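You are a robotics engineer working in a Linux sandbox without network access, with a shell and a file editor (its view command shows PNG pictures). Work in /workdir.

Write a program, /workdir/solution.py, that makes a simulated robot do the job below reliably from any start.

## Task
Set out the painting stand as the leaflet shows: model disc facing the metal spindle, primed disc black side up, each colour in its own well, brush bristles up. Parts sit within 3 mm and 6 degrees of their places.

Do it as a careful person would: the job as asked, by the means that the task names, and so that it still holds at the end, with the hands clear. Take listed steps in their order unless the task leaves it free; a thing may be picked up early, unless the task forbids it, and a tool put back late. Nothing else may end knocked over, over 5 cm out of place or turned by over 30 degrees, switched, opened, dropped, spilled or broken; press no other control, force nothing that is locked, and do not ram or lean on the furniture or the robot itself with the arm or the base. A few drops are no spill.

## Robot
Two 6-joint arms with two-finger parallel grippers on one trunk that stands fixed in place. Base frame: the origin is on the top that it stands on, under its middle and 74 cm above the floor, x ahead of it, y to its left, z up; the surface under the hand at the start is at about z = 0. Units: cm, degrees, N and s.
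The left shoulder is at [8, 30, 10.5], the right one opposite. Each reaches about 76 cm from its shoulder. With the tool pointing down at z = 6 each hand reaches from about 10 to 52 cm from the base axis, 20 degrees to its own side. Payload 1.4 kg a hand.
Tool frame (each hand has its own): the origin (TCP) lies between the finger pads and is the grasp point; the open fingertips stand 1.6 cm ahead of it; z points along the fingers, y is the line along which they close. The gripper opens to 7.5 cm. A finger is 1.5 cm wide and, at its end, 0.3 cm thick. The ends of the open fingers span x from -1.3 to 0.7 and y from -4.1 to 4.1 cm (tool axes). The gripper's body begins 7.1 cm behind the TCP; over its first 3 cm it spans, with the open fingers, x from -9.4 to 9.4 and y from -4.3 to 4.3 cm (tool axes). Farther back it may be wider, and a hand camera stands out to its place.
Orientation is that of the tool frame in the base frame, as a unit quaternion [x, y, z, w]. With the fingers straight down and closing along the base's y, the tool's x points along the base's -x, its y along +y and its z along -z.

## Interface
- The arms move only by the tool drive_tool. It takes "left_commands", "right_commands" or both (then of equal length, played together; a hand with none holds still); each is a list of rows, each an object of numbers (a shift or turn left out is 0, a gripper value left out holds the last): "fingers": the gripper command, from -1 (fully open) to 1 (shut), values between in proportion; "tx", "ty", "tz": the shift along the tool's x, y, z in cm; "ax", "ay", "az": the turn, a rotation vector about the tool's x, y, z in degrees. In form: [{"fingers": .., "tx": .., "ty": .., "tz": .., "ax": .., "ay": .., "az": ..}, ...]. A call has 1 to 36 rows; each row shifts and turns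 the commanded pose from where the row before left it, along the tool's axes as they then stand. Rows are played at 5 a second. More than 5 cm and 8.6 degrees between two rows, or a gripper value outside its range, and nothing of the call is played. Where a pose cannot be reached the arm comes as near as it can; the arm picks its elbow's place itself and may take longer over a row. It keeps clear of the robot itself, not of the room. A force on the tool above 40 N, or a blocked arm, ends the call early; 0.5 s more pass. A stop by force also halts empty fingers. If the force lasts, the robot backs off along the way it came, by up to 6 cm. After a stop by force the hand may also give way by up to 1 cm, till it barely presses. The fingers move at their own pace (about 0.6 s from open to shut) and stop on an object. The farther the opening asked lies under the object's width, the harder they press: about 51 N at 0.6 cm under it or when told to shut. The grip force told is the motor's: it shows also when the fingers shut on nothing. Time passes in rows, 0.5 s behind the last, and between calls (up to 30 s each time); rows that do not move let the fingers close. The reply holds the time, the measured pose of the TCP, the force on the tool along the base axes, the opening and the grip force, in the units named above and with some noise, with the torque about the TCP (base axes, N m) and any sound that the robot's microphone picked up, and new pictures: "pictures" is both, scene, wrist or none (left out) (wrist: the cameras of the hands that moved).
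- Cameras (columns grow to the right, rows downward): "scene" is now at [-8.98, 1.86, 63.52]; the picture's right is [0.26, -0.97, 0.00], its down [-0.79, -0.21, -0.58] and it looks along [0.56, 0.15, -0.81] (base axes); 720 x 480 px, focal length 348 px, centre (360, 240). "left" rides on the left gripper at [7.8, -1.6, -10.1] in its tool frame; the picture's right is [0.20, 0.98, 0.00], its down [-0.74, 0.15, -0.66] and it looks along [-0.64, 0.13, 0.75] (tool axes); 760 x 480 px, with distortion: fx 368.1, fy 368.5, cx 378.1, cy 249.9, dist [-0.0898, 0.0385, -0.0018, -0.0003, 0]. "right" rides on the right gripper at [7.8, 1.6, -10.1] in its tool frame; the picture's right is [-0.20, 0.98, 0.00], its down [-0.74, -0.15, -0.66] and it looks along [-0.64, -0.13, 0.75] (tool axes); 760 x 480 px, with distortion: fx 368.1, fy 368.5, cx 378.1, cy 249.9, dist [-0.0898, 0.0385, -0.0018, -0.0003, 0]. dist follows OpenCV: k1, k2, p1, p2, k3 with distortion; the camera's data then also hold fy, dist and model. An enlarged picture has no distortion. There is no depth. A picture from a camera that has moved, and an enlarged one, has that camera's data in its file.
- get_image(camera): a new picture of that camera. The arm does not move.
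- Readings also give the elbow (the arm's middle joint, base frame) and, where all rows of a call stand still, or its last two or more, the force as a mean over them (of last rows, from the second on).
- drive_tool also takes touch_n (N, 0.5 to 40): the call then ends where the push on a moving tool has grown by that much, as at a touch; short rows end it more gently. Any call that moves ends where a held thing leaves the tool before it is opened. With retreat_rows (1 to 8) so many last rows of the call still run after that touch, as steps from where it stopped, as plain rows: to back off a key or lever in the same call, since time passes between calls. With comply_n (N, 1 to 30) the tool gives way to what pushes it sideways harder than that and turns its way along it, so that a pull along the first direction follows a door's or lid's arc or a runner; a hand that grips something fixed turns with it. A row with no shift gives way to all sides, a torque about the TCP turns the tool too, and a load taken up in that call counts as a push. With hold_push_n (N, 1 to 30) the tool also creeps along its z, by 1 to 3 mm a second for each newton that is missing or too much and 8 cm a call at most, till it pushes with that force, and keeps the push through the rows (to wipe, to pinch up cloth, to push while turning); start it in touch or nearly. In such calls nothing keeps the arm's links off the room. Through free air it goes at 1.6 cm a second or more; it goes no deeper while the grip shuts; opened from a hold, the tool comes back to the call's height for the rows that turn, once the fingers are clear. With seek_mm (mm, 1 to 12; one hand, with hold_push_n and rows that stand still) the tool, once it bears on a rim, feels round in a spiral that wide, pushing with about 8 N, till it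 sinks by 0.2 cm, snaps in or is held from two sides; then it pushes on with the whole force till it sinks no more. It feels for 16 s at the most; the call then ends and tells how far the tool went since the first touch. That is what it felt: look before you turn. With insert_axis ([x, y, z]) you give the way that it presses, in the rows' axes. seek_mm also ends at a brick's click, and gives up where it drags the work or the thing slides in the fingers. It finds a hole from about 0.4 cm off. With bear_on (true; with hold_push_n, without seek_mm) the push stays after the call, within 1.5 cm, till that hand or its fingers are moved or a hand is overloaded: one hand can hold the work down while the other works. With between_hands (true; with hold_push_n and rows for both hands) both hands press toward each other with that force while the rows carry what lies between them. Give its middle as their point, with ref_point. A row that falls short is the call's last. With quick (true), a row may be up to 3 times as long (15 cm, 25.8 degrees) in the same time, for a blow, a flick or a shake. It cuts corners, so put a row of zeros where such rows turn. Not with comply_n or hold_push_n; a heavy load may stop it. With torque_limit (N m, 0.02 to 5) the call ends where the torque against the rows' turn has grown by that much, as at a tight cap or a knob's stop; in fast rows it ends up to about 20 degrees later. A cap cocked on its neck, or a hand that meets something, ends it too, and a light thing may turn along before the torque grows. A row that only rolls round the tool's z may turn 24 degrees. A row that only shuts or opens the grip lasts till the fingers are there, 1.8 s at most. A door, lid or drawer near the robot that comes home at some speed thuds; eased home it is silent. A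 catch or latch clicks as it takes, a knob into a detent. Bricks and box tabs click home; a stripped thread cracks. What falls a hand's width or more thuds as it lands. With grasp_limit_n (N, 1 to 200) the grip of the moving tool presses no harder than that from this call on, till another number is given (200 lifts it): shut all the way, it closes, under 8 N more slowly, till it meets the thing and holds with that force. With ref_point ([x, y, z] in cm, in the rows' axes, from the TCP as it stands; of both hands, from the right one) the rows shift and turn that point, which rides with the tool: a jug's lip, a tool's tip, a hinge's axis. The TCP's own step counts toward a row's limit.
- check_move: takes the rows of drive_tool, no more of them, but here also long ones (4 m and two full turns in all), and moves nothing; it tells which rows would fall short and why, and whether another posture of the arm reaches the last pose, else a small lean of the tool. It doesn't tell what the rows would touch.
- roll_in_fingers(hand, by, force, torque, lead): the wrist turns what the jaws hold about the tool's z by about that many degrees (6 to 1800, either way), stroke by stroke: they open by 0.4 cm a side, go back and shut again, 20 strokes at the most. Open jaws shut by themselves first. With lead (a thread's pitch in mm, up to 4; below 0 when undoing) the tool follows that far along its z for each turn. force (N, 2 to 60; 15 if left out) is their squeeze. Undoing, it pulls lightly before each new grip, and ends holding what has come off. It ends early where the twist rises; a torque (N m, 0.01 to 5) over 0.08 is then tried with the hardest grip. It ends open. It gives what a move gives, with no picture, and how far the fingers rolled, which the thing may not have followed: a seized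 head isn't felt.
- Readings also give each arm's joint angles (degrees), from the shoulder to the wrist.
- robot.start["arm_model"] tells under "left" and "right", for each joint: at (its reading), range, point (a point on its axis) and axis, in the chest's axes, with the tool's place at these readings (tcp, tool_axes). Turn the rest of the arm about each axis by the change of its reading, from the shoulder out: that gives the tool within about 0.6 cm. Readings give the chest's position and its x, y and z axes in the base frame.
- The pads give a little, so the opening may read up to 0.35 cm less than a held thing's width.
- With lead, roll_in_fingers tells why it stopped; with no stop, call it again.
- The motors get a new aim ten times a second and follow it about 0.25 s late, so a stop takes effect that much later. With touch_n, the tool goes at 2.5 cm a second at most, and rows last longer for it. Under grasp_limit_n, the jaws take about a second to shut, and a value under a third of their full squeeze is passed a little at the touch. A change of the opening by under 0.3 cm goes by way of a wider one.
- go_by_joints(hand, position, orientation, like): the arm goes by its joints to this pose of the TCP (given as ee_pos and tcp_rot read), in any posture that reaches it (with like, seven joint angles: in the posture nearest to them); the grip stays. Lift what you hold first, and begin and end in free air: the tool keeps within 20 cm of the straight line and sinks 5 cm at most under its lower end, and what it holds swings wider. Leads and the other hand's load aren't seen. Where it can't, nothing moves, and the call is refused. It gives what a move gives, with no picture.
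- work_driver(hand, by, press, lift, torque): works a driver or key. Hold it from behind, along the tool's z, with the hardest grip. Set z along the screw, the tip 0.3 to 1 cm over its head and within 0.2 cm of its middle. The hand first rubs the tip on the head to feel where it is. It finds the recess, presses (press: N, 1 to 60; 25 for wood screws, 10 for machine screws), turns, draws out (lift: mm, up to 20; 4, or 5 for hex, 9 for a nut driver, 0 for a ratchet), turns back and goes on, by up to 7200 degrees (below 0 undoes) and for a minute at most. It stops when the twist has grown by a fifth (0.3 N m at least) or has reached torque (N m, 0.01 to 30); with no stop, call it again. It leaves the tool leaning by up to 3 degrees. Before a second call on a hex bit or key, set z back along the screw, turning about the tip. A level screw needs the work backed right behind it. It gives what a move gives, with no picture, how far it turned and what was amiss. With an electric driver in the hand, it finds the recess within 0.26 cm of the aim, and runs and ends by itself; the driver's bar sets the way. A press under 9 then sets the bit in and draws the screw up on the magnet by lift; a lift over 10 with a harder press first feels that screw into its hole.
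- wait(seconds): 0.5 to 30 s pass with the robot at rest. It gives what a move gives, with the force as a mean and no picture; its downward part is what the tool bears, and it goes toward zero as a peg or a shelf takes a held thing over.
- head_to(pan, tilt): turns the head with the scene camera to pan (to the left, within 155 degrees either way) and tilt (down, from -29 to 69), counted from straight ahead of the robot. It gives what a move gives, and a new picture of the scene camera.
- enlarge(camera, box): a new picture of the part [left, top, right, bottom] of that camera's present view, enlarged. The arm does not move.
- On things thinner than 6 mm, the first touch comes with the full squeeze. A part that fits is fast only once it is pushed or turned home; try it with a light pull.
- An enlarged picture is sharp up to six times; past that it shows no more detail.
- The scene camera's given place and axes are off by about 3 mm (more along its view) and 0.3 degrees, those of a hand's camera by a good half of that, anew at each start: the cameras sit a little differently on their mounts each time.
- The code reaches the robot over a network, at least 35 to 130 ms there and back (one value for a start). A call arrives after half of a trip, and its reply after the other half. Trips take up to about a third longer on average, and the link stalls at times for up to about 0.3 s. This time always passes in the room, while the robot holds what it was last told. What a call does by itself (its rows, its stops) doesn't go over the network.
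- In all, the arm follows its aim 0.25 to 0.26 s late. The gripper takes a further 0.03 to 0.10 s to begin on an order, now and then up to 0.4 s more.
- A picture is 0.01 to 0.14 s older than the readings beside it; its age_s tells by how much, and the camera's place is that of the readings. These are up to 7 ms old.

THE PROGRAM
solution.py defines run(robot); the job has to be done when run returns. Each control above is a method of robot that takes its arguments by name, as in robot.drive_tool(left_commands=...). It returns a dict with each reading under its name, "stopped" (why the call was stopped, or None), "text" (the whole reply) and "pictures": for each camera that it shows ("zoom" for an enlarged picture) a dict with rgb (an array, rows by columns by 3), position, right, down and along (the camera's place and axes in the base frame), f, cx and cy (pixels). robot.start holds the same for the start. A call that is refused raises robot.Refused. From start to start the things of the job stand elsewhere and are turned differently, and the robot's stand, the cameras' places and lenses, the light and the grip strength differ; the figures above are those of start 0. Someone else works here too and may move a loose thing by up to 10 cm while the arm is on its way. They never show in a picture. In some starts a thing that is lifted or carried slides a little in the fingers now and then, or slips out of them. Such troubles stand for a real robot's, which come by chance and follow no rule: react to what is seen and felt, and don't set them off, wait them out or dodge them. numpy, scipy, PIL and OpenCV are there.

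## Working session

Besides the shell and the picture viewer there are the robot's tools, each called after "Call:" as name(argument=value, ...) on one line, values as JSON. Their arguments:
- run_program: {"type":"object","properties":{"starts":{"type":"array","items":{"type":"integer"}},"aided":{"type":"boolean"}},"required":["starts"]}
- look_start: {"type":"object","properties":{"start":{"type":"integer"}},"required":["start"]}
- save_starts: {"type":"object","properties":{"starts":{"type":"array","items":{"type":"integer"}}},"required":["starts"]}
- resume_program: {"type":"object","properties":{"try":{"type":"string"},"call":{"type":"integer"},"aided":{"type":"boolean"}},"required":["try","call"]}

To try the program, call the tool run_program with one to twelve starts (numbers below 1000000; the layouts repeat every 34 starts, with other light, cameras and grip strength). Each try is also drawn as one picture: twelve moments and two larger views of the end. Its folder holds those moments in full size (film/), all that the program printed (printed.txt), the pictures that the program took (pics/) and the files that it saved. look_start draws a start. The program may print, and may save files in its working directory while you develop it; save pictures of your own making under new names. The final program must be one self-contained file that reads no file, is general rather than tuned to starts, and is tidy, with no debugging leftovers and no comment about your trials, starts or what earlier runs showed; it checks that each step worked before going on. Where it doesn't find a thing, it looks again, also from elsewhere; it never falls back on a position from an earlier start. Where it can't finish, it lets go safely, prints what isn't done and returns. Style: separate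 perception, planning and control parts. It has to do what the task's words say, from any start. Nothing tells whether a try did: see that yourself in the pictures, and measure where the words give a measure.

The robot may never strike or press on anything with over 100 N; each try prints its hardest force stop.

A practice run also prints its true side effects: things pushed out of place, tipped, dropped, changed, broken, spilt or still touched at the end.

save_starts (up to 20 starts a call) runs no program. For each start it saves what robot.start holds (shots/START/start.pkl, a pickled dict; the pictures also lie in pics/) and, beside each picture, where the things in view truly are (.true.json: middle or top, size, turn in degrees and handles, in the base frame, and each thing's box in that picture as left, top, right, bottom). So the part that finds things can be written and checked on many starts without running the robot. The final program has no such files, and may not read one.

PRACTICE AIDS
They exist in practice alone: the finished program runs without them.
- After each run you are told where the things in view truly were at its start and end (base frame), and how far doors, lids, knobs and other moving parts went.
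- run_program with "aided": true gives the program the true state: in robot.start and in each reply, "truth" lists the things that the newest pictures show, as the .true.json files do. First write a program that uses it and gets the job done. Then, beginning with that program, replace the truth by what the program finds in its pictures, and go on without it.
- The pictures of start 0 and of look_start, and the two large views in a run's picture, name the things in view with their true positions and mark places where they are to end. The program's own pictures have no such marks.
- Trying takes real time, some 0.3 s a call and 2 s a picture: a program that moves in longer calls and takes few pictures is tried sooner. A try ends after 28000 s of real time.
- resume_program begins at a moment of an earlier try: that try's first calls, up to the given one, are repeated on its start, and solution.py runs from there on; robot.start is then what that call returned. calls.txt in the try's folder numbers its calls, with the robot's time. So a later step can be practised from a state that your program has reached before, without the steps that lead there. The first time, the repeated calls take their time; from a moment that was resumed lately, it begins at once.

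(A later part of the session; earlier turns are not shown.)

```bash
cd /workdir; cat src/f_planning.py
```

```text
# ======================================================================================
# Planning
# ======================================================================================
# A hold is the tool's pose in a part's axes. A stop is a hand with a hold on the part at a pose;
# where the other hand takes the part over there, it names that hand's hold as its partner.

Stop = namedtuple('Stop', 'cost hand pose hold partner', defaults=[None] * 4)
NO_WAY = Stop(np.inf)
OTHER_HAND = {'left': 'right', 'right': 'left'}
SPINS = turn(Z, np.arange(24) * 15 * DEG)
JOINT_LEVERS = np.array([40, 40, 35, 22, 18, 10])
TRAVEL_MARGIN = 1.3
BERTH = 1.0  # The robot itself stops an arm about this far from its other links.
PARKED = np.array([0, -35, 105, 20, 0, 0]) * DEG
SHUNNED = 6.0  # So far an arm keeps from a posture at which it was stopped before.
SET_DOWN_COST, HAND_OVER_COST, CROWDING_COST, BALKED_COST, ASKEW_COST = 3.0, 5.0, 12.0, 15.0, 30.0


def axial_holds(tilts, heights, short=0.0):
    return [(shift(z=height) @ turn(Y, np.pi - tilt * DEG) @ shift(z=-short), min(abs(tilt), 60) ** 2 / 1600)
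            for tilt in tilts for height in heights]


def rim_holds(radius):
    return [(shift(radius) @ turn(Z, slant * DEG) @ turn(Y, -np.pi / 2) @ turn(Z, side * np.pi / 2), slant ** 2 / 2000)
            for slant in range(-45, 46, 15) for side in (1, -1)]


def tip_holds(tilts, heights):
    """Holds with the very ends of the fingers, for a thin rod that lies on the table."""
    return [(hold, 1.0) for tilt in tilts
            for hold, _ in axial_holds([tilt], heights, 1.42 + 0.32 * abs(np.tan((tilt - 90) * DEG)))]


def pinch_holds():
    """Holds on a disc that lies flat, on either side: one fingertip in its hole and one at its rim."""
    return [(side @ shift(0, 3.28, -1.78) @ turn(Z, way), 0.0) for side in (SAME, END_OVER_END) for way in (0, np.pi)]


def spun(*free_steps):
    """Ways to sit that differ by a spin, of which only some match the leaflet."""
    return [(spin, ASKEW_COST * (step not in free_steps)) for step, spin in enumerate(SPINS)]


# Holds and ways to sit, each with a cost; the width between the fingers and their opening round
# it; how deep the part sits in its place, how high it is lifted, how far the open hand backs off;
# how far its middle is above its foot, its weight in N, and how far the fingertips go on to touch the table.
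Handling = namedtuple('Handling', 'holds sittings width opening depth lift back_off foot weight sink', defaults=[0.0])
ANY_SPIN = spun(*range(len(SPINS)))
JAR_HANDLING = Handling(
    axial_holds(range(-30, 51, 10), [1.25]) + axial_holds((-90, -75, -60, -42, 55, 65, 75, 90), [0.9], 0.4)
    + axial_holds((-115, -100, -85, -70, -55, 90, 105, 120, 132), [-1.2], 0.4),
    ANY_SPIN, 2 * JAR_RADIUS, 5.7, STAND_TOP - WELL_FLOOR, 5.5, 5.5, JAR_HALF, 0.75)
HANDLING = {
    MODEL_DISC: Handling(rim_holds(4.3), spun(0), 0.12, 3.2, 1.7, 3.2, 3.8, DISC_RADIUS, 0.15),
    PRIMED_DISC: Handling(
        rim_holds(4.85),
        ANY_SPIN + [(shift(z=0.2) @ way @ turn(X, 4 * DEG) @ spin, 1.0) for way in SPINS[::3] for spin in SPINS],
        0.12, 3.2, 1.25, 3.2, 3.6, 0.0, 0.15),
    'brush': Handling([(hold, 0.0) for hold, _ in axial_holds([*range(-120, -29, 15), *range(30, 121, 15)], (-3, 0, 2.5))],
                      spun(0, 12), 0.85, 3.6, 2.2, 3.6, 4.5, BRUSH_HALF, 0.08),
    **dict.fromkeys(WELLS, JAR_HANDLING)}
# How a part is taken that has fallen so that none of its usual holds is free.
FALLEN = {
    **{disc: HANDLING[disc]._replace(holds=pinch_holds(), sittings=[], width=5.44, opening=6.25, sink=0.5)
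       for disc in (MODEL_DISC, PRIMED_DISC)},
    'brush': HANDLING['brush']._replace(holds=tip_holds((-120, -90, -60, 45, 60, 90, 120), (-3, 0, 2.5)), sink=0.4),
    **dict.fromkeys(WELLS, JAR_HANDLING._replace(holds=axial_holds(range(150, 231, 20), [-1.4])))}


def cheapest(stops):
    return min(stops, key=lambda stop: stop.cost, default=NO_WAY)


def strain(joints):
    """A cost for postures near the joints' limits; beyond them it is infinite."""
    room = joint_room(joints)
    return np.where(room.min(-1) > 0, np.exp(-np.abs(room) / (12 * DEG)).sum(-1), np.inf)


def random_postures(count):
    return np.random.default_rng(0).uniform(JOINT_LOW, JOINT_HIGH, (count, 6))


def joint_distances(joints, others):
    """Roughly how far the arm moves between each posture of a stack and each of the others."""
    return norm((joints[..., None, :] - np.reshape(others, (-1, 6))) * JOINT_LEVERS)


class Space:
    """What one arm, with its fingers so far open and with a load, has to keep clear of."""

    def __init__(self, arm, room, obstacles, other_arm, opening, load=None):
        self.model, self.balked = arm.calibration, arm.balked
        self.room, self.obstacles, self.other_arm = room, obstacles, other_arm
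        self.hand = Balls.join([hand_body(arm.hand, opening)] + ([load] if load else []))

    def body(self, joints):
        frames = self.model.links(joints)
        return Balls.join([arm_body(frames), self.hand.at(frames[3])])

    def gaps(self, joints):
        """For a stack of postures: each sphere's distance from things and from the arms, and the least it needs."""
        body = self.body(joints)
        shoulder, upper, hand = 3, len(UPPER_BODY.radii) + 5, len(self.hand.radii)
        centres, radii = body.centres[:, shoulder:], body.radii[shoulder:]
        things = np.min([-self.room.distance(centres)] + [thing.distance(centres) for thing in self.obstacles], 0)
        arms = self.other_arm.distance(centres)
        own = Balls(body.centres[:, :upper], body.radii[:upper] - BERTH / 2).distance(centres[:, -hand:])
        arms[:, -hand:] = np.minimum(arms[:, -hand:], own)
        return things - radii - 100 * ~steerable(joints)[:, None], arms - radii, 0.15 + 0.25 * np.minimum(radii, 2)

    def slacks(self, joints):
        batches = (self.gaps(batch) for batch in np.array_split(joints, len(joints) // 100 + 1))
        return np.vstack([np.minimum(things, arms - BERTH) - needs for things, arms, needs in batches])

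    def slack(self, joints):
        return self.slacks(joints).min(-1)

    def tightness(self, joints):
        """A cost for coming close to things or to the arms; too close, it is infinite."""
        things, arms, needs = self.gaps(joints)
        ratio, crowding = (things / needs).min(-1), np.maximum(BERTH + needs - arms, 0).max(-1)
        return np.where((ratio > 1) & (arms.min(-1) > 0), 3 / np.maximum(ratio, 1) + CROWDING_COST * crowding, np.inf)

    def path(self, start, goal, margin=TRAVEL_MARGIN):
        """Postures that lead to the goal, from a lazily checked roadmap, or None. The margin tapers at the ends."""
        ends, rng = np.array([start, goal]), np.random.default_rng(len(self.balked))
        at_ends = np.minimum(self.slacks(ends) - 0.15, 0)
        shunned = np.minimum(joint_distances(ends, self.balked).min(0) - 0.1, SHUNNED)

        def clear(joints):
            least = np.minimum(margin, (at_ends + 0.15 * joint_distances(joints, ends)[..., None]).min(1))
            return (self.slacks(joints) > least).all(1) & (joint_distances(joints, self.balked) > shunned).all(1)

        for count in (0, 120, 400):
            share = np.clip(rng.uniform(-0.2, 1.2, (count, 1)), 0, 1)
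            nodes = start + share * (goal - start) + rng.normal(size=(count, 6)) * rng.uniform(2, 18, (count, 1)) / JOINT_LEVERS
            nodes = np.vstack([ends, np.clip(nodes, JOINT_LOW, JOINT_HIGH)])
            nodes = nodes[clear(nodes)]
            lengths, checked = norm((nodes[:, None] - nodes) * JOINT_LEVERS) + 2, set()
            for _ in range(4 * count + 2):
                onward = dijkstra(lengths, indices=1, return_predecessors=True)[1]
                route = [0]
                while route[-1] > 1 or len(route) == 1:
                    route.append(onward[route[-1]])
                if route[-1] < 0:
                    break
                a, b = next((leg for leg in zip(route, route[1:]) if leg not in checked), (None, None))
                if a is None:
                    return nodes[route]
                checked.add((a, b))
                if not clear(np.linspace(nodes[a], nodes[b], int(lengths[a, b] / 1.2) + 2)).all():
                    lengths[a, b] = lengths[b, a] = 0
        return None


def lookouts(space, target, margin):
    """Postures from which the hand's camera has a good view of a place, the nearest first."""
    joints = random_postures(150000)
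    joints = joints[joint_room(joints).min(1) > 4 * DEG]
    cameras = space.model.links(joints)[3] @ space.model.mount
    sight = (inv(cameras) @ target)[:, :3, 3]
    good = (unit(sight) @ unit(np.array([0, -0.3, 1])) > 0.92) & (cameras[:, Z, 3] > 0.55 * norm(sight))
    joints, far = joints[good], norm(sight[good])
    free = space.slack(joints) > margin
    return joints[free][np.argsort(far[free])]


def peephole(space, spot):
    """A posture from which the hand's camera sees a spot and what is round it, or None."""
    for joints in lookouts(space, shift(*spot), 3.5):
        eye = (space.model.links(joints)[3] @ space.model.mount)[:3, 3]
        if norm(eye - spot) > 24 and not any(solid.hides(eye, spot[None], -0.5)[0] for solid in space.obstacles):
            return joints
    return None


def lowest_posture(space, shape, hold):
    """The posture that brings a held part lowest onto a free spot of the table."""
    tools = space.model.links(random_postures(150000))[3]
    tools = tools[(np.abs(tools[:, :3, 3] - (28, 0, 5)) < (14, 24, 8)).all(1)]
    part = shape.balls.at(tools @ inv(hold))
    tools[:, Z, 3] -= (part.centres[..., Z] - part.radii).min(1) - 0.4
    joints = space.model.joints_for(tools)
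    return joints[np.argmin((tools @ inv(hold))[:, Z, 3] + 0.1 * strain(joints) - 100 * np.minimum(space.slack(joints), 0))]


def most_telling(calibration, postures):
    slopes = calibration.camera_slopes(postures)[1]
    return np.linalg.slogdet(slopes @ calibration.cov @ np.swapaxes(slopes, 1, 2) + 2 * calibration.PLAY)[1].argmax()


class Router:
    """Finds how one part gets to its place: directly, by way of the table, or from hand to hand."""

    def __init__(self, world, arms, name, handling, avoid):
        """The handling is that of the first hand. Tool poses like those to avoid cost more."""
        self.world, self.name, self.shape, self.handling, self.avoid = world, name, SHAPES[name], handling, avoid
        self.spaces = {hand: Space(arm, world.room, world.obstacles([name]), arms[OTHER_HAND[hand]].body(PARKED),
                                   handling.opening) for hand, arm in arms.items()}
        self.holds = [(hold, cost) for hold, cost in handling.holds
                      if all(palm_body(hand).at(hold).gap(self.shape.balls) > 0.3 for hand in SIDES)]
        self.onward = self if handling is HANDLING[name] else Router(world, arms, name, HANDLING[name], avoid)
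        self.known_finishes = {}

    def costs(self, hand, poses, holds):
        """What it costs to take or to put the part, for stacks of its poses or of holds."""
        space, tools, back = self.spaces[hand], poses @ holds, self.handling.back_off
        stages = [tools, tools @ shift(z=-back / 2), tools @ shift(z=-back), shift(z=self.handling.lift) @ tools]
        postures = space.model.joints_for(np.array(stages))
        costs, tightness = strain(postures).max(0), np.zeros(len(tools))
        for joints in postures:
            left = np.isfinite(costs + tightness)
            if left.any():
                tightness[left] = np.maximum(tightness[left], space.tightness(joints[left]))
        looking_up = 1 + (tools @ space.model.mount)[:, Z, Z]
        costs += BALKED_COST * (joint_distances(postures, space.balked) < SHUNNED).any(0).sum(-1)
        return costs + tightness + 0.7 * looking_up + sum(2 * close(tool, tools, 2, 30) for tool in self.avoid)

    def takes(self, pose, any_spin):
        """The ways to take the part, the cheapest first; where its spin doesn't matter, one for each hold."""
        holds = np.array([SPINS @ hold for hold, _ in self.holds])
        stops = []
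        for hand in SIDES:
            table = self.costs(hand, pose, holds.reshape(-1, 4, 4)).reshape(len(holds), -1)
            for row, costs, (_, extra) in zip(holds, table, self.holds):
                stops += [Stop(costs[i] + extra, hand, pose, row[i])
                          for i in np.argsort(costs)[:1 if any_spin else None] if np.isfinite(costs[i])]
        return sorted(stops, key=lambda stop: stop.cost)

    def put(self, hand, hold, options):
        if not options:
            return NO_WAY
        poses, extras = (np.array(column) for column in zip(*options))
        costs = self.costs(hand, poses, hold) + extras
        return Stop(costs.min(), hand, poses[costs.argmin()], hold)

    def finish(self, hand, hold):
        key = hand, *np.round(hold[Z] if self.spins_freely else hold.ravel(), 3)
        if key not in self.known_finishes or self.shape is DISC:
            goal = self.world.goal(self.name)
            self.known_finishes[key] = self.put(hand, hold, [(goal @ way, cost) for way, cost in self.handling.sittings])
        return self.known_finishes[key]

    def direct(self, stops):
        """Of these ways to take the part, the best from which the same hand puts it in its place."""
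        return cheapest(stop._replace(cost=stop.cost + self.finish(stop.hand, stop.hold).cost) for stop in stops)

    @cached_property
    def spins_freely(self):
        return max((cost for _, cost in self.handling.sittings), default=np.inf) < ASKEW_COST

    @cached_property
    def resting_places(self):
        """Free places where a jar can be stood, each with the cost of going on from there."""
        spots = TABLE_GRID[::3, ::3].reshape(-1, 3)
        spots = spots[(np.abs(spots[:, X] - 28) < 20) & (self.world.room.distance(spots + 30 * UP) < -20)]
        spots[:, Z] = [self.world.floor_at(spot) for spot in spots]
        room = np.min([solid.distance(spots + 4.5 * UP) for solid in self.world.obstacles([self.name])], 0)
        order = np.argsort(norm(spots - (24, 0, 0)) - 4 * np.minimum(room, 7))
        places = []
        for spot in spots[order][room[order] > 4.4]:
            level = all(self.world.floor_at(point) == spot[Z] <= BOARD_TOP for point in spot + ring(3, 0, 2)[0])
            if len(places) < 14 and level and all(norm(spot - pose[:3, 3]) > 6 for pose, _ in places):
                pose = shift(*spot + JAR_HALF * UP)
                places.append((pose, SET_DOWN_COST + self.onward.direct(self.onward.takes(pose, True)).cost))
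        return [(pose @ spin, cost) for pose, cost in places if np.isfinite(cost) for spin in SPINS]

    def one_handed(self, hand, hold, limit=np.inf):
        direct = self.finish(hand, hold)
        if self.name not in WELLS or min(direct.cost, limit) < SET_DOWN_COST + 4:
            return direct
        return cheapest([direct, self.put(hand, hold, self.resting_places)])

    @cached_property
    def meetings(self):
        """For each hand: postures between the arms, and the holds with which it could go on."""
        joints, result = random_postures(60000), {}
        for hand, space in self.spaces.items():
            tools = space.model.links(joints)[3]
            near = np.flatnonzero((np.abs(tools[:, :3, 3] - (30, 0, 24)) < (18, 16, 10)).all(1))
            near = near[space.slack(joints[near]) > 2]
            onward = []
            for hold, extra in self.holds:
                costs = [self.one_handed(hand, spin @ hold).cost for spin in SPINS[:1 if self.spins_freely else None]]
                onward += [(spin @ hold, extra + cost) for spin, cost in zip(SPINS, np.resize(costs, len(SPINS)))]
            result[hand] = joints[near], tools[near], *(np.array(column) for column in zip(*onward))
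        return result

    def hand_over(self, hand, hold):
        giver, taker = self.spaces[hand], self.onward.spaces[OTHER_HAND[hand]]
        (joints, tools), (holds, onward) = self.meetings[hand][:2], self.onward.meetings[OTHER_HAND[hand]][2:]
        holds, onward = holds[np.isfinite(onward)], onward[np.isfinite(onward)]
        giver_shut = hand_body(hand, self.handling.width).at(hold)
        taker_shut = hand_body(OTHER_HAND[hand], self.onward.handling.width).at(holds)
        gaps = np.min([[taker.hand.at(holds @ back).gap(giver_shut), taker_shut.gap(giver.hand.at(hold @ back)),
                        taker_shut.gap(giver_shut)] for back in (SAME, shift(z=-3))], (0, 1))
        onward = np.where(gaps > 0.25, onward + 2 / np.maximum(gaps, 0.25) ** 2, np.inf)
        best = np.argsort(onward)[:min(60, np.isfinite(onward).sum())]
        poses, backed = tools @ inv(hold), shift(z=-self.handling.back_off)
        giving, taking = giver.model.joints_for(tools @ backed), taker.model.joints_for(poses[:, None] @ holds[best])
        costs = (np.maximum(strain(joints), strain(giving)) + 0.04 * poses[:, Z, 3])[:, None] + strain(taking) + onward[best]
        for i, j in zip(*np.unravel_index(np.argsort(costs, None)[:min(400, np.isfinite(costs).sum())], costs.shape)):
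            mine = np.array([joints[i], joints[i], giving[i]])
            theirs = np.array([taker.model.joints_for(poses[i] @ holds[best[j]] @ backed), taking[i, j], taking[i, j]])
            part = self.shape.balls.at(poses[i])
            if (np.isfinite(strain(theirs)).all() and min(giver.slack(mine).min(), taker.slack(theirs).min()) > 1.5
                    and min(part.gap(solid) for solid in giver.obstacles) > 3
                    and arm_body(giver.model.links(mine)).gap(taker.body(theirs)).min() > 2.5
                    and arm_body(taker.model.links(theirs)).gap(giver.body(mine)).min() > 2.5):
                return Stop(HAND_OVER_COST + costs[i, j], hand, poses[i], hold, holds[best[j]])
        return NO_WAY

    def next_stop(self, hand, hold, limit=np.inf):
        """Where a hand that holds the part takes it. Ways that cannot beat the limit are not looked for."""
        alone = self.one_handed(hand, hold, limit)
        if min(alone.cost, limit) < HAND_OVER_COST + 5:
            return alone
        return cheapest([alone, self.hand_over(hand, hold)])

    def first_stop(self):
        """How the part is best picked up."""
        stops = self.takes(self.world.poses[self.name], self.spins_freely)
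        best = self.direct(stops)
        for rank, stop in enumerate(stops[:60]):
            if rank < 8 or best.cost > ASKEW_COST:
                onward = self.next_stop(stop.hand, stop.hold, best.cost - stop.cost)
                best = cheapest([best, stop._replace(cost=stop.cost + onward.cost)])
        return best
```

```bash
cd /workdir; cat src/g_control.py src/h_job.py
```

```text
# ======================================================================================
# Control
# ======================================================================================

ROW_KEYS = ('tx', 'ty', 'tz', 'ax', 'ay', 'az')
ROWS_PER_CALL = 36
MOST_TRIM = 0.6 * DEG


class Setback(Exception):
    """A step did not work out. The job looks again and goes on from what it finds."""


class Balk(Setback):
    """An arm was stopped, or did not get to where it was sent."""


class DeadEnd(Setback):
    """Trying again would not help, as things stand."""


class Arm:
    """One arm: its readings, what it holds, and its moves. Tool poses are true ones, in the world's axes."""

    def __init__(self, robot, hand):
        self.robot, self.hand = robot, hand
        self.joints = self.width = self.part = self.hold = self.handling = None
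        self.balked = []
        self.read(robot.start)
        self.command = tool_pose(hand, self.joints)
        self.calibration = Calibration(hand, inv(self.command) @ camera_pose(robot.start['pictures'][hand]))
        # Near the present posture, the trim makes up for where the joints come to rest, and the drift
        # for what the calibration misses.
        self.trim, self.drift = np.zeros(6), SAME

    def read(self, reply):
        pose = shift(*reply[f'{self.hand}_ee_pos'])
        pose[:3, :3] = Rotation.from_quat(reply[f'{self.hand}_tcp_rot']).as_matrix()
        self.joints, self.width = joints_for(self.hand, pose), reply[f'{self.hand}_width']

    @property
    def tool(self):
        return self.drift @ self.calibration.links(self.joints)[3]

    @property
    def part_pose(self):
        return self.tool @ inv(self.hold)

    def body(self, joints=None):
        """The arm as it stands, or in another posture."""
        frames = self.calibration.links(self.joints if joints is None else joints)
        return Balls.join([arm_body(frames), hand_body(self.hand, self.width).at(self.drift @ frames[3])])

    def load(self):
        """The solids of the part in the fingers."""
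        return [solid.at(self.part_pose) for solid in SHAPES[self.part].solids] if self.part else []

    def joints_for(self, tool):
        return self.calibration.joints_for(inv(self.drift) @ tool)

    def send(self, rows, command, posture, tolerance):
        """Plays rows that end at the command, and checks that the arm has come about to the posture."""
        try:
            reply = self.robot.drive_tool(**{f'{self.hand}_commands': rows})
        except self.robot.Refused as refusal:
            raise Balk(f'a move was refused: {refusal}') from refusal
        self.read(reply)
        self.command = command
        cut_short = reply['stopped'] or 'out of reach' in reply['text']
        arrived = close(tool_pose(self.hand, posture), tool_pose(self.hand, self.joints), 0.6 if cut_short else tolerance, 7)
        if cut_short or not arrived:
            self.hold_still(reply)
        if self.part and (self.width < self.handling.width - 0.5 or 'left the tool' in reply['text']):
            lost, self.part = self.part, None
            raise Setback(f'the {lost} slipped out of the fingers')
        if reply['stopped'] or not arrived:
            raise Balk(reply['stopped'] or f'the {self.hand} arm fell short')

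    def hold_still(self, reply):
        """Commands the measured pose, so that it is known where the next rows start."""
        self.command, self.trim = tool_pose(self.hand, self.joints), np.zeros(6)
        with suppress(self.robot.Refused):
            self.read(self.robot.go_by_joints(
                hand=self.hand, position=self.command[:3, 3].tolist(), like=reply[f'{self.hand}_joint angles'],
                orientation=Rotation.from_matrix(self.command[:3, :3]).as_quat().tolist()))

    def play(self, postures, tolerance=2.5):
        """Goes through the postures, one in each row, leading the joints by their friction and their sag."""
        lead = JOINT_TRAIL * np.tanh(np.diff([self.joints, *postures], axis=0) / (0.04 * DEG)) + self.trim
        lead -= sag(self.hand, postures, self.handling.weight if self.part else 0)
        poses = tool_pose(self.hand, np.clip(postures + lead, JOINT_LOW - 1.4 * DEG, JOINT_HIGH + 1.4 * DEG))
        for chunk in np.array_split(range(len(poses)), np.ceil(len(poses) / ROWS_PER_CALL)):
            steps = between(np.array([self.command, *poses[chunk[:-1]]]), poses[chunk]) / np.repeat([1, DEG], 3)
            try:
                self.send([dict(zip(ROW_KEYS, step)) for step in steps.tolist()], poses[chunk[-1]], postures[chunk[-1]], tolerance)
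            except Balk:
                self.balked.append(postures[:self.reached(postures) + 2][-1])
                raise

    def reached(self, postures):
        return joint_distances(self.joints, postures).argmin()

    def follow(self, path):
        """Goes through the postures of a path, starting and ending gently. Where it is stopped, it backs off."""
        self.trim, self.drift = np.zeros(6), SAME
        fine = np.vstack([np.linspace(a, b, 300) for a, b in zip([self.joints, *path], path)])
        poses = tool_pose(self.hand, fine)
        distances, angles = apart(poses[:-1], poses[1:])
        swings = np.abs(np.diff(fine, axis=0)).max(1)
        progress = np.r_[0, np.cumsum(np.max([distances / (2.0 if self.part else 3.5), angles / (7 * DEG), swings / (8 * DEG)], 0))]
        paces = np.r_[0.3, 0.6, np.ones(int(progress[-1])), 0.5, 0.2, 0]
        marks = np.cumsum(paces) / paces.sum() * progress[-1]
        postures = np.transpose([np.interp(marks, progress, joint) for joint in fine.T])
        try:
            self.play(postures, 1.2)
        except Balk:
            self.play(postures[self.reached(postures)::-1][:6])
            raise

    def glide(self, tool, pace=1.0):
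        """Moves the tool along a straight line, by at most the pace in each row."""
        step = between(self.tool, tool)
        count = int(max(norm(step[:3]), norm(step[3:]) / (3 * DEG)) / pace) + 1
        self.play(self.joints_for(self.tool @ twist(np.linspace(step / count, step, count))))

    def settle(self, tool, tolerance, pace=1.0, point=SAME):
        """Glides there, and trims until a point that rides on the tool is within the tolerance."""
        for _ in range(4):
            self.glide(tool, pace)
            miss = apart(self.tool @ point, tool @ point)[0]
            if miss < tolerance:
                return
            self.trim = np.clip(self.trim + (self.joints_for(tool) - self.joints) / 2, -MOST_TRIM, MOST_TRIM)
        if miss > 0.5:
            raise Setback(f'the {self.hand} hand does not get to its aim')

    def fingers_to(self, opening):
        self.send([{'fingers': 1 - 2 * opening / FULL_OPENING}] * 2, self.command, self.joints, 2.5)

    def release(self):
        """Takes the strain off the joints, so that the hand doesn't spring, and opens the fingers."""
        self.part, self.trim = None, np.zeros(6)
        self.glide(self.tool)
        self.fingers_to(self.handling.opening)
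# ======================================================================================
# The job
# ======================================================================================

RAISED = np.array([0, -10, 90, 70, 0, 0]) * DEG
# Other ways to look for a missing thing: the left arm's posture (the right one's mirrors it) and the head's pan.
OTHER_LOOKS = [((-35, 0, 75, 40, 0, 0), 0), ((0, 0, 75, 60, 0, 0), -25), ((0, -35, 105, 20, 0, 0), 25)]
MIRROR = {'left': np.ones(6), 'right': np.array([-1, 1, 1, 1, -1, -1])}
FIXED = spread(0.005, 0.01)
# How far a part may have slid between the pads: not at all, a little or far, each with its credit.
SLIDES = [(spread((cm, 0.03, cm), (0.5, degrees, 0.5)), credit)
          for cm, degrees, credit in ((0.1, 0.6, 1.0), (0.4, 5, 0.88), (1.4, 17, 0.8))]
CALIBRATION_VIEWS, STEPS_PER_PART, ROUNDS, STRAIGHTENINGS = 7, 24, 3, 6
# Where a part is aimed in turn, from the middle of its place: an evenly filled spiral.
AIMS = [turn(Z, 2.4 * k) @ shift(0.075 * np.sqrt(k + (k > 0))) @ turn(Z, -2.4 * k) for k in range(18)]
LEANERS = ('brush', MODEL_DISC)


class Job:
    def __init__(self, robot):
        self.robot, self.world = robot, World()
        self.arms = {hand: Arm(robot, hand) for hand in SIDES}
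        self.surveyor = Surveyor(robot, self.world, self.arms.values())
        self.avoid = []

    # ---- Moving about

    def space(self, arm):
        other = self.arms[OTHER_HAND[arm.hand]]
        load = SHAPES[arm.part].balls.at(inv(arm.hold)) if arm.part else None
        return Space(arm, self.world.room, self.world.obstacles() + other.load(), other.body(), arm.width, load)

    def router(self, name, handling):
        return Router(self.world, self.arms, name, handling, self.avoid)

    def travel(self, arm, joints, margin=TRAVEL_MARGIN):
        if np.abs(joints - arm.joints).max() > 1.5 * DEG:
            paths = (self.space(arm).path(arm.joints, joints, room) for room in (margin, 0.3))
            path = next((path for path in paths if path is not None), None)
            if path is None:
                arm.balked.append(joints)
                raise Setback(f'the {arm.hand} arm has no free path')
            arm.follow(path[1:])

    def park(self):
        for arm in sorted(self.arms.values(), key=lambda arm: arm.part is not None):
            self.travel(arm, PARKED)

    # ---- Looking

    def look_around(self, wanted):
        """Surveys the table; while a wanted thing is missing, also from elsewhere. Tells whether all are found."""
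        self.park()
        missing = self.surveyor.survey()
        for posture, aside in OTHER_LOOKS:
            if set(missing) & set(wanted):
                missing = self.look_past_arms(missing, posture, aside)
        for spot in self.surveyor.blind_spots():
            sought = [name for name in PARTS if name in wanted and name not in self.world.poses]
            if sought and all(arm.calibration.sightings for arm in self.arms.values()):
                self.look_by_hand(sought, spot)
        self.park()
        return all(name in self.world.poses for name in wanted)

    def look_past_arms(self, names, posture, aside):
        pan, tilt = self.robot.start['head pan, tilt']
        for arm in self.arms.values() if self.world.room else ():
            joints = np.array(posture) * DEG * MIRROR[arm.hand]
            if self.space(arm).slack(joints[None])[0] > 3:
                self.travel(arm, joints, 3)
        if aside:
            self.robot.head_to(pan=pan + aside, tilt=tilt)
        missing = self.surveyor.survey(names)
        if aside:
            self.robot.head_to(pan=pan, tilt=tilt)
            self.surveyor.take_overview()
        return missing

    def look_by_hand(self, names, spot):
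        for arm in self.arms.values():
            posture = peephole(self.space(arm), spot)
            if posture is not None and not self.world.poses.keys() >= set(names):
                self.travel(arm, posture, 3)
                self.surveyor.search(self.hand_view(arm), names)
                self.travel(arm, PARKED, 2)

    def hand_view(self, arm):
        picture = self.robot.get_image(camera=arm.hand)['pictures'][arm.hand]
        arm.drift = SAME
        return View(picture, *arm.calibration.camera(arm.joints), [each.body() for each in self.arms.values()])

    def take_bearings(self, arm, view):
        """Finds the hand's true pose from its view of the stand. Tells whether the stand shows where it should."""
        stand, solids = self.world.poses['stand'], self.world.solids(['stand']) + arm.load()
        sighting = locate(view, STAND, [stand], FIXED, solids)
        if sighting.quality < 0.65 or sighting.shown < 0.1:
            return False
        unbiased = view.from_pose(sighting.camera, spread(2, 5))
        alone = refine(unbiased, STAND, stand, FIXED, inv(sighting.camera) @ stand, solids)
        arm.calibration.learn(arm.joints, alone.camera, alone.camera_cov)
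        arm.drift = sighting.camera @ inv(arm.calibration.camera(arm.joints)[0])
        return True

    def calibrate(self, arm):
        postures = lookouts(self.space(arm), self.world.poses['stand'], 3.5)[:80]
        while len(arm.calibration.sightings) < CALIBRATION_VIEWS:
            if not len(postures) or 'stand' not in self.world.poses:
                raise Setback(f'the {arm.hand} hand does not see the stand')
            best = most_telling(arm.calibration, postures)
            with suppress(Setback):
                self.travel(arm, postures[best], 3)
                if not self.take_bearings(arm, self.hand_view(arm)):
                    self.look_around(['stand'])
            postures = np.delete(postures, best, 0)
        self.travel(arm, PARKED, 2)

    def stand_is_there(self):
        stand = self.world.poses['stand']
        solids = self.world.solids(['stand']) + [solid for arm in self.arms.values() for solid in arm.load()]
        sighting = locate(self.surveyor.close_up('stand', [stand]), STAND, [stand], FIXED, solids)
        return sighting.quality > 0.6 or sighting.shown < 0.1

    def measure_hold(self, arm, hand_view):
        """Finds how the part sits in the fingers, with the head's camera and the hand's."""
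        name, shape, tool, solids = arm.part, SHAPES[arm.part], arm.tool, self.world.solids()
        hand_view = hand_view.from_pose(tool @ arm.calibration.mount, spread(0.07, 0.15))
        head_view = self.surveyor.close_up(name, [arm.part_pose])
        head_view = head_view.from_pose(head_view.pose, spread_at(spread(0.08, 0.2), inv(tool) @ head_view.pose))
        findings = []
        for (slide, credit), views in product(SLIDES, permutations((hand_view, head_view))):
            pose, cov, drift, score = arm.part_pose, spread_at(slide, inv(arm.hold)), arm.drift, 0
            for view in views:
                sighting = locate(view, shape, [pose], cov, solids)
                if sighting.quality > 0.62 and sighting.shown > 0.15:
                    pose, cov = sighting.pose, sighting.cov + spread(0.02, 0.1)
                    unslid = view.visible_edges(shape, inv(view.pose) @ arm.part_pose, solids)[2]
                    score += (sighting.quality - 0.5) * min(sighting.shown, unslid) * credit
                    if view is head_view:
                        drift = view.pose @ inv(sighting.camera) @ drift
            findings.append((score, pose, drift))
        score, pose, drift = max(findings, key=lambda finding: finding[0])
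        if not score and shape is DISC:
            self.lay_aside(arm)
            raise Setback(f'the {name} does not show in the fingers')
        arm.hold, arm.drift = inv(pose @ turn(Z, between(pose, arm.part_pose)[5])) @ tool, drift

    def in_place(self, name, cm=0.3, degrees=6):
        if name not in self.world.poses or 'stand' not in self.world.poses:
            return False
        offset = inv(self.world.goal(name)) @ self.world.poses[name]
        return norm(offset[:3, 3]) < cm and offset[Z, Z] > np.cos(degrees * DEG)

    def seated(self, name):
        """Whether the part is in its seat, even if it leans there."""
        return self.in_place(name, 0.8, 8) if name in LEANERS else self.in_place(name)

    # ---- Handling

    def grip(self, arm, name, handling, pose, cov, hold):
        """Goes to the part, finds it anew from close by, and shuts the fingers on it."""
        arm.handling, backed = handling, shift(z=-handling.back_off)
        self.surveyor.doubt(name)
        arm.fingers_to(handling.opening)
        self.travel(arm, arm.calibration.joints_for(pose @ hold @ backed))
        self.avoid.append(pose @ hold)
        view = self.hand_view(arm)
        sighting = locate(view, SHAPES[name], [pose], cov + spread(0.12, 0.2), self.world.solids([name]))
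        if not believable(sighting, name):
            self.world.refuted.append(pose)
            raise Setback(f'the {name} is not where it was')
        pose, arm.drift = sighting.pose, sighting.camera @ inv(view.pose)
        try:
            arm.glide(pose @ hold @ backed @ shift(z=1))
            if handling.sink:
                arm.settle(pose @ hold @ shift(z=-0.4), 0.1)
                arm.glide(shift(z=-handling.sink) @ pose @ hold, 0.2)
            else:
                arm.settle(pose @ hold, 0.15)
            arm.fingers_to(0)
            if not -0.4 < arm.width - handling.width < 0.3:
                raise Setback(f'the fingers missed the {name}')
        except Setback:
            self.let_go(arm)
            raise
        self.avoid.pop()
        # The pads square the part up, so only the errors in their plane stay.
        arm.part, arm.hold = name, hold @ twist(between(pose @ hold, arm.tool) * (1, 0, 1, 0, 1, 0))
        self.world.poses.pop(name, None)

    @staticmethod
    def let_go(arm):
        arm.release()
        arm.glide(arm.tool @ shift(z=-arm.handling.back_off))

    def pick_up(self, name):
        for handling in (HANDLING[name], FALLEN[name]):
            stop = self.router(name, handling).first_stop()
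            if stop.cost < np.inf:
                self.grip(self.arms[stop.hand], name, handling, stop.pose, 4 * self.surveyor.covs[name], stop.hold)
                self.lift(self.arms[stop.hand])
                return
        raise DeadEnd(f'no hand can bring the {name} to its place')

    def lift(self, arm):
        """Lifts the part clear of where it was, or else puts it back."""
        pose, tool = arm.part_pose, arm.tool
        with suppress(Balk):
            arm.glide(shift(z=arm.handling.lift) @ tool)
        if (arm.tool - tool)[Z, 3] < min(arm.handling.lift, 3.6) - 0.8:
            self.avoid.append(tool)
            self.touch_down(arm, pose)
            raise Setback(f'the {arm.hand} hand cannot rise from there')

    def hand_over(self, giver, stop):
        name, taker = giver.part, self.arms[OTHER_HAND[giver.hand]]
        self.travel(giver, giver.calibration.joints_for(stop.pose @ stop.hold))
        self.measure_hold(giver, self.hand_view(giver))
        if close(inv(giver.hold), inv(stop.hold), 0.5, 4):
            self.grip(taker, name, HANDLING[name], giver.part_pose, spread(0.1, (1, 1, 0)), stop.partner)
            self.let_go(giver)

    def put_down(self, arm, stop):
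        at_goal = apart(stop.pose, self.world.goal(arm.part))[0] < 1
        self.travel(arm, arm.calibration.joints_for(shift(z=arm.handling.lift) @ stop.pose @ stop.hold))
        view = self.hand_view(arm)
        if not self.take_bearings(arm, view) and at_goal and not self.stand_is_there():
            self.world.miss(['stand'])
            raise Setback('the stand is not where it was')
        self.measure_hold(arm, view)
        if close(inv(arm.hold), inv(stop.hold), 0.5, 4):
            try:
                self.touch_down(arm, self.thread(arm, stop.pose) if at_goal else stop.pose)
            except Setback:
                if arm.part:
                    arm.glide(shift(z=arm.handling.lift) @ stop.pose @ arm.hold)
                raise

    @staticmethod
    def thread(arm, pose):
        """Starts the part into its place, dipping it ever farther round the aim until the soft joints
        tell that it no longer rests on a rim. Gives the pose to which it goes on from there."""
        mouth = shift(z=arm.handling.depth) @ pose @ arm.hold
        foot = inv(pose @ arm.hold) @ shift(z=-arm.handling.foot) @ pose
        arm.glide(shift(z=1) @ mouth)
        for aim in AIMS:
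            arm.settle(shift(z=0.4) @ aim @ mouth, 0.1 if aim is AIMS[0] else 0.3, 0.4, foot)
            arm.glide(shift(z=-1.2) @ aim @ mouth, 0.3)
            if (arm.tool @ foot - mouth @ foot)[Z, 3] < -0.72:
                return aim @ pose
        raise Setback(f'the {arm.part} does not go into its place')

    def touch_down(self, arm, pose):
        """Lowers the part the last bit, until it bears on its seat, and lets go."""
        arm.settle(shift(z=0.25) @ pose @ arm.hold, 0.1 if arm.part in LEANERS else 0.3, 0.4)
        for depth in (0.2, 0.45, 0.8):
            aim = shift(z=-depth) @ pose @ arm.hold
            arm.glide(aim, 0.2)
            if (arm.tool - aim)[Z, 3] > 0.13:
                break
        self.world.put(arm.part, arm.part_pose)
        self.let_go(arm)

    def straighten(self, name):
        """Sets a part upright that leans in its seat."""
        stop = cheapest(self.router(name, HANDLING[name]).takes(self.world.poses[name], False))
        if stop.cost == np.inf:
            raise DeadEnd(f'no hand gets at the {name}')
        self.grip(self.arms[stop.hand], name, HANDLING[name], stop.pose, 4 * self.surveyor.covs[name], stop.hold)
        self.touch_down(self.arms[stop.hand], self.world.goal(name))

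    def carry_on(self, arm):
        """Brings the held part to its next stop."""
        self.travel(self.arms[OTHER_HAND[arm.hand]], PARKED)
        stop = self.router(arm.part, arm.handling).next_stop(arm.hand, arm.hold)
        if stop.cost == np.inf:
            self.lay_aside(arm)
        elif stop.partner is None:
            self.put_down(arm, stop)
        else:
            self.hand_over(arm, stop)

    def lay_aside(self, arm):
        self.travel(arm, lowest_posture(self.space(arm), SHAPES[arm.part], arm.hold))
        self.touch_down(arm, shift(z=-0.4) @ arm.part_pose)

    # ---- The whole

    def prepare(self):
        for arm in self.arms.values():
            kept = arm.joints * (1, 0, 0, 0, 0, 1)
            arm.follow([RAISED + kept, PARKED + kept, PARKED])
        if not self.look_around(['stand', 'leaflet']):
            raise DeadEnd('the stand or its leaflet is nowhere to be seen')
        self.world.fence_in()
        self.look_around(SHAPES)
        self.world.fence_in()
        for arm in self.arms.values():
            self.calibrate(arm)

    def step_toward_place(self, name):
        """Takes the next step with a part. Tells whether it is seen in its seat."""
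        carrier = next((arm for arm in self.arms.values() if arm.part), None)
        if carrier and 'stand' in self.world.poses:
            self.carry_on(carrier)
        elif not self.look_around(['stand'] if carrier else ['stand', name]):
            raise DeadEnd(f'the stand or the {name} is nowhere to be seen')
        elif not carrier and not self.seated(name):
            self.pick_up(name)
        else:
            return not carrier
        return False

    def bring(self, name):
        self.world.refuted.clear()
        for _ in range(STEPS_PER_PART):
            try:
                if self.step_toward_place(name):
                    return
            except Setback as setback:
                print(f'Setback: {setback}')
                if isinstance(setback, DeadEnd):
                    break
                if isinstance(setback, Balk):
                    self.surveyor.survey()
        self.clear_hands()

    def tidy_up(self):
        """Checks every part afresh, and straightens those that lean."""
        for turns_left in reversed(range(STRAIGHTENINGS + 1)):
            with suppress(Setback):
                self.world.refuted.clear()
                self.surveyor.doubt(*LEANERS)
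                self.look_around(['stand'])
                leaning = [name for name in LEANERS if self.seated(name) and not self.in_place(name, 0.22)]
                if not leaning or not turns_left:
                    return
                self.straighten(leaning[0])

    def set_out(self):
        for _ in range(ROUNDS):
            for name in PARTS:
                if not self.seated(name):
                    self.bring(name)
            self.tidy_up()
            if all(self.seated(name) for name in PARTS):
                return

    def clear_hands(self):
        for arm in self.arms.values() if self.world.room else ():
            with suppress(Setback):
                if arm.part:
                    self.lay_aside(arm)
                self.travel(arm, PARKED)


def run(robot):
    job = Job(robot)
    try:
        job.prepare()
        job.set_out()
    except Setback as setback:
        print(f'Stopped: {setback}')
    job.clear_hands()
    undone = [name for name in PARTS if not job.in_place(name)]
    print('Not in place: ' + ', '.join(undone) if undone else 'The stand is set out.')
```

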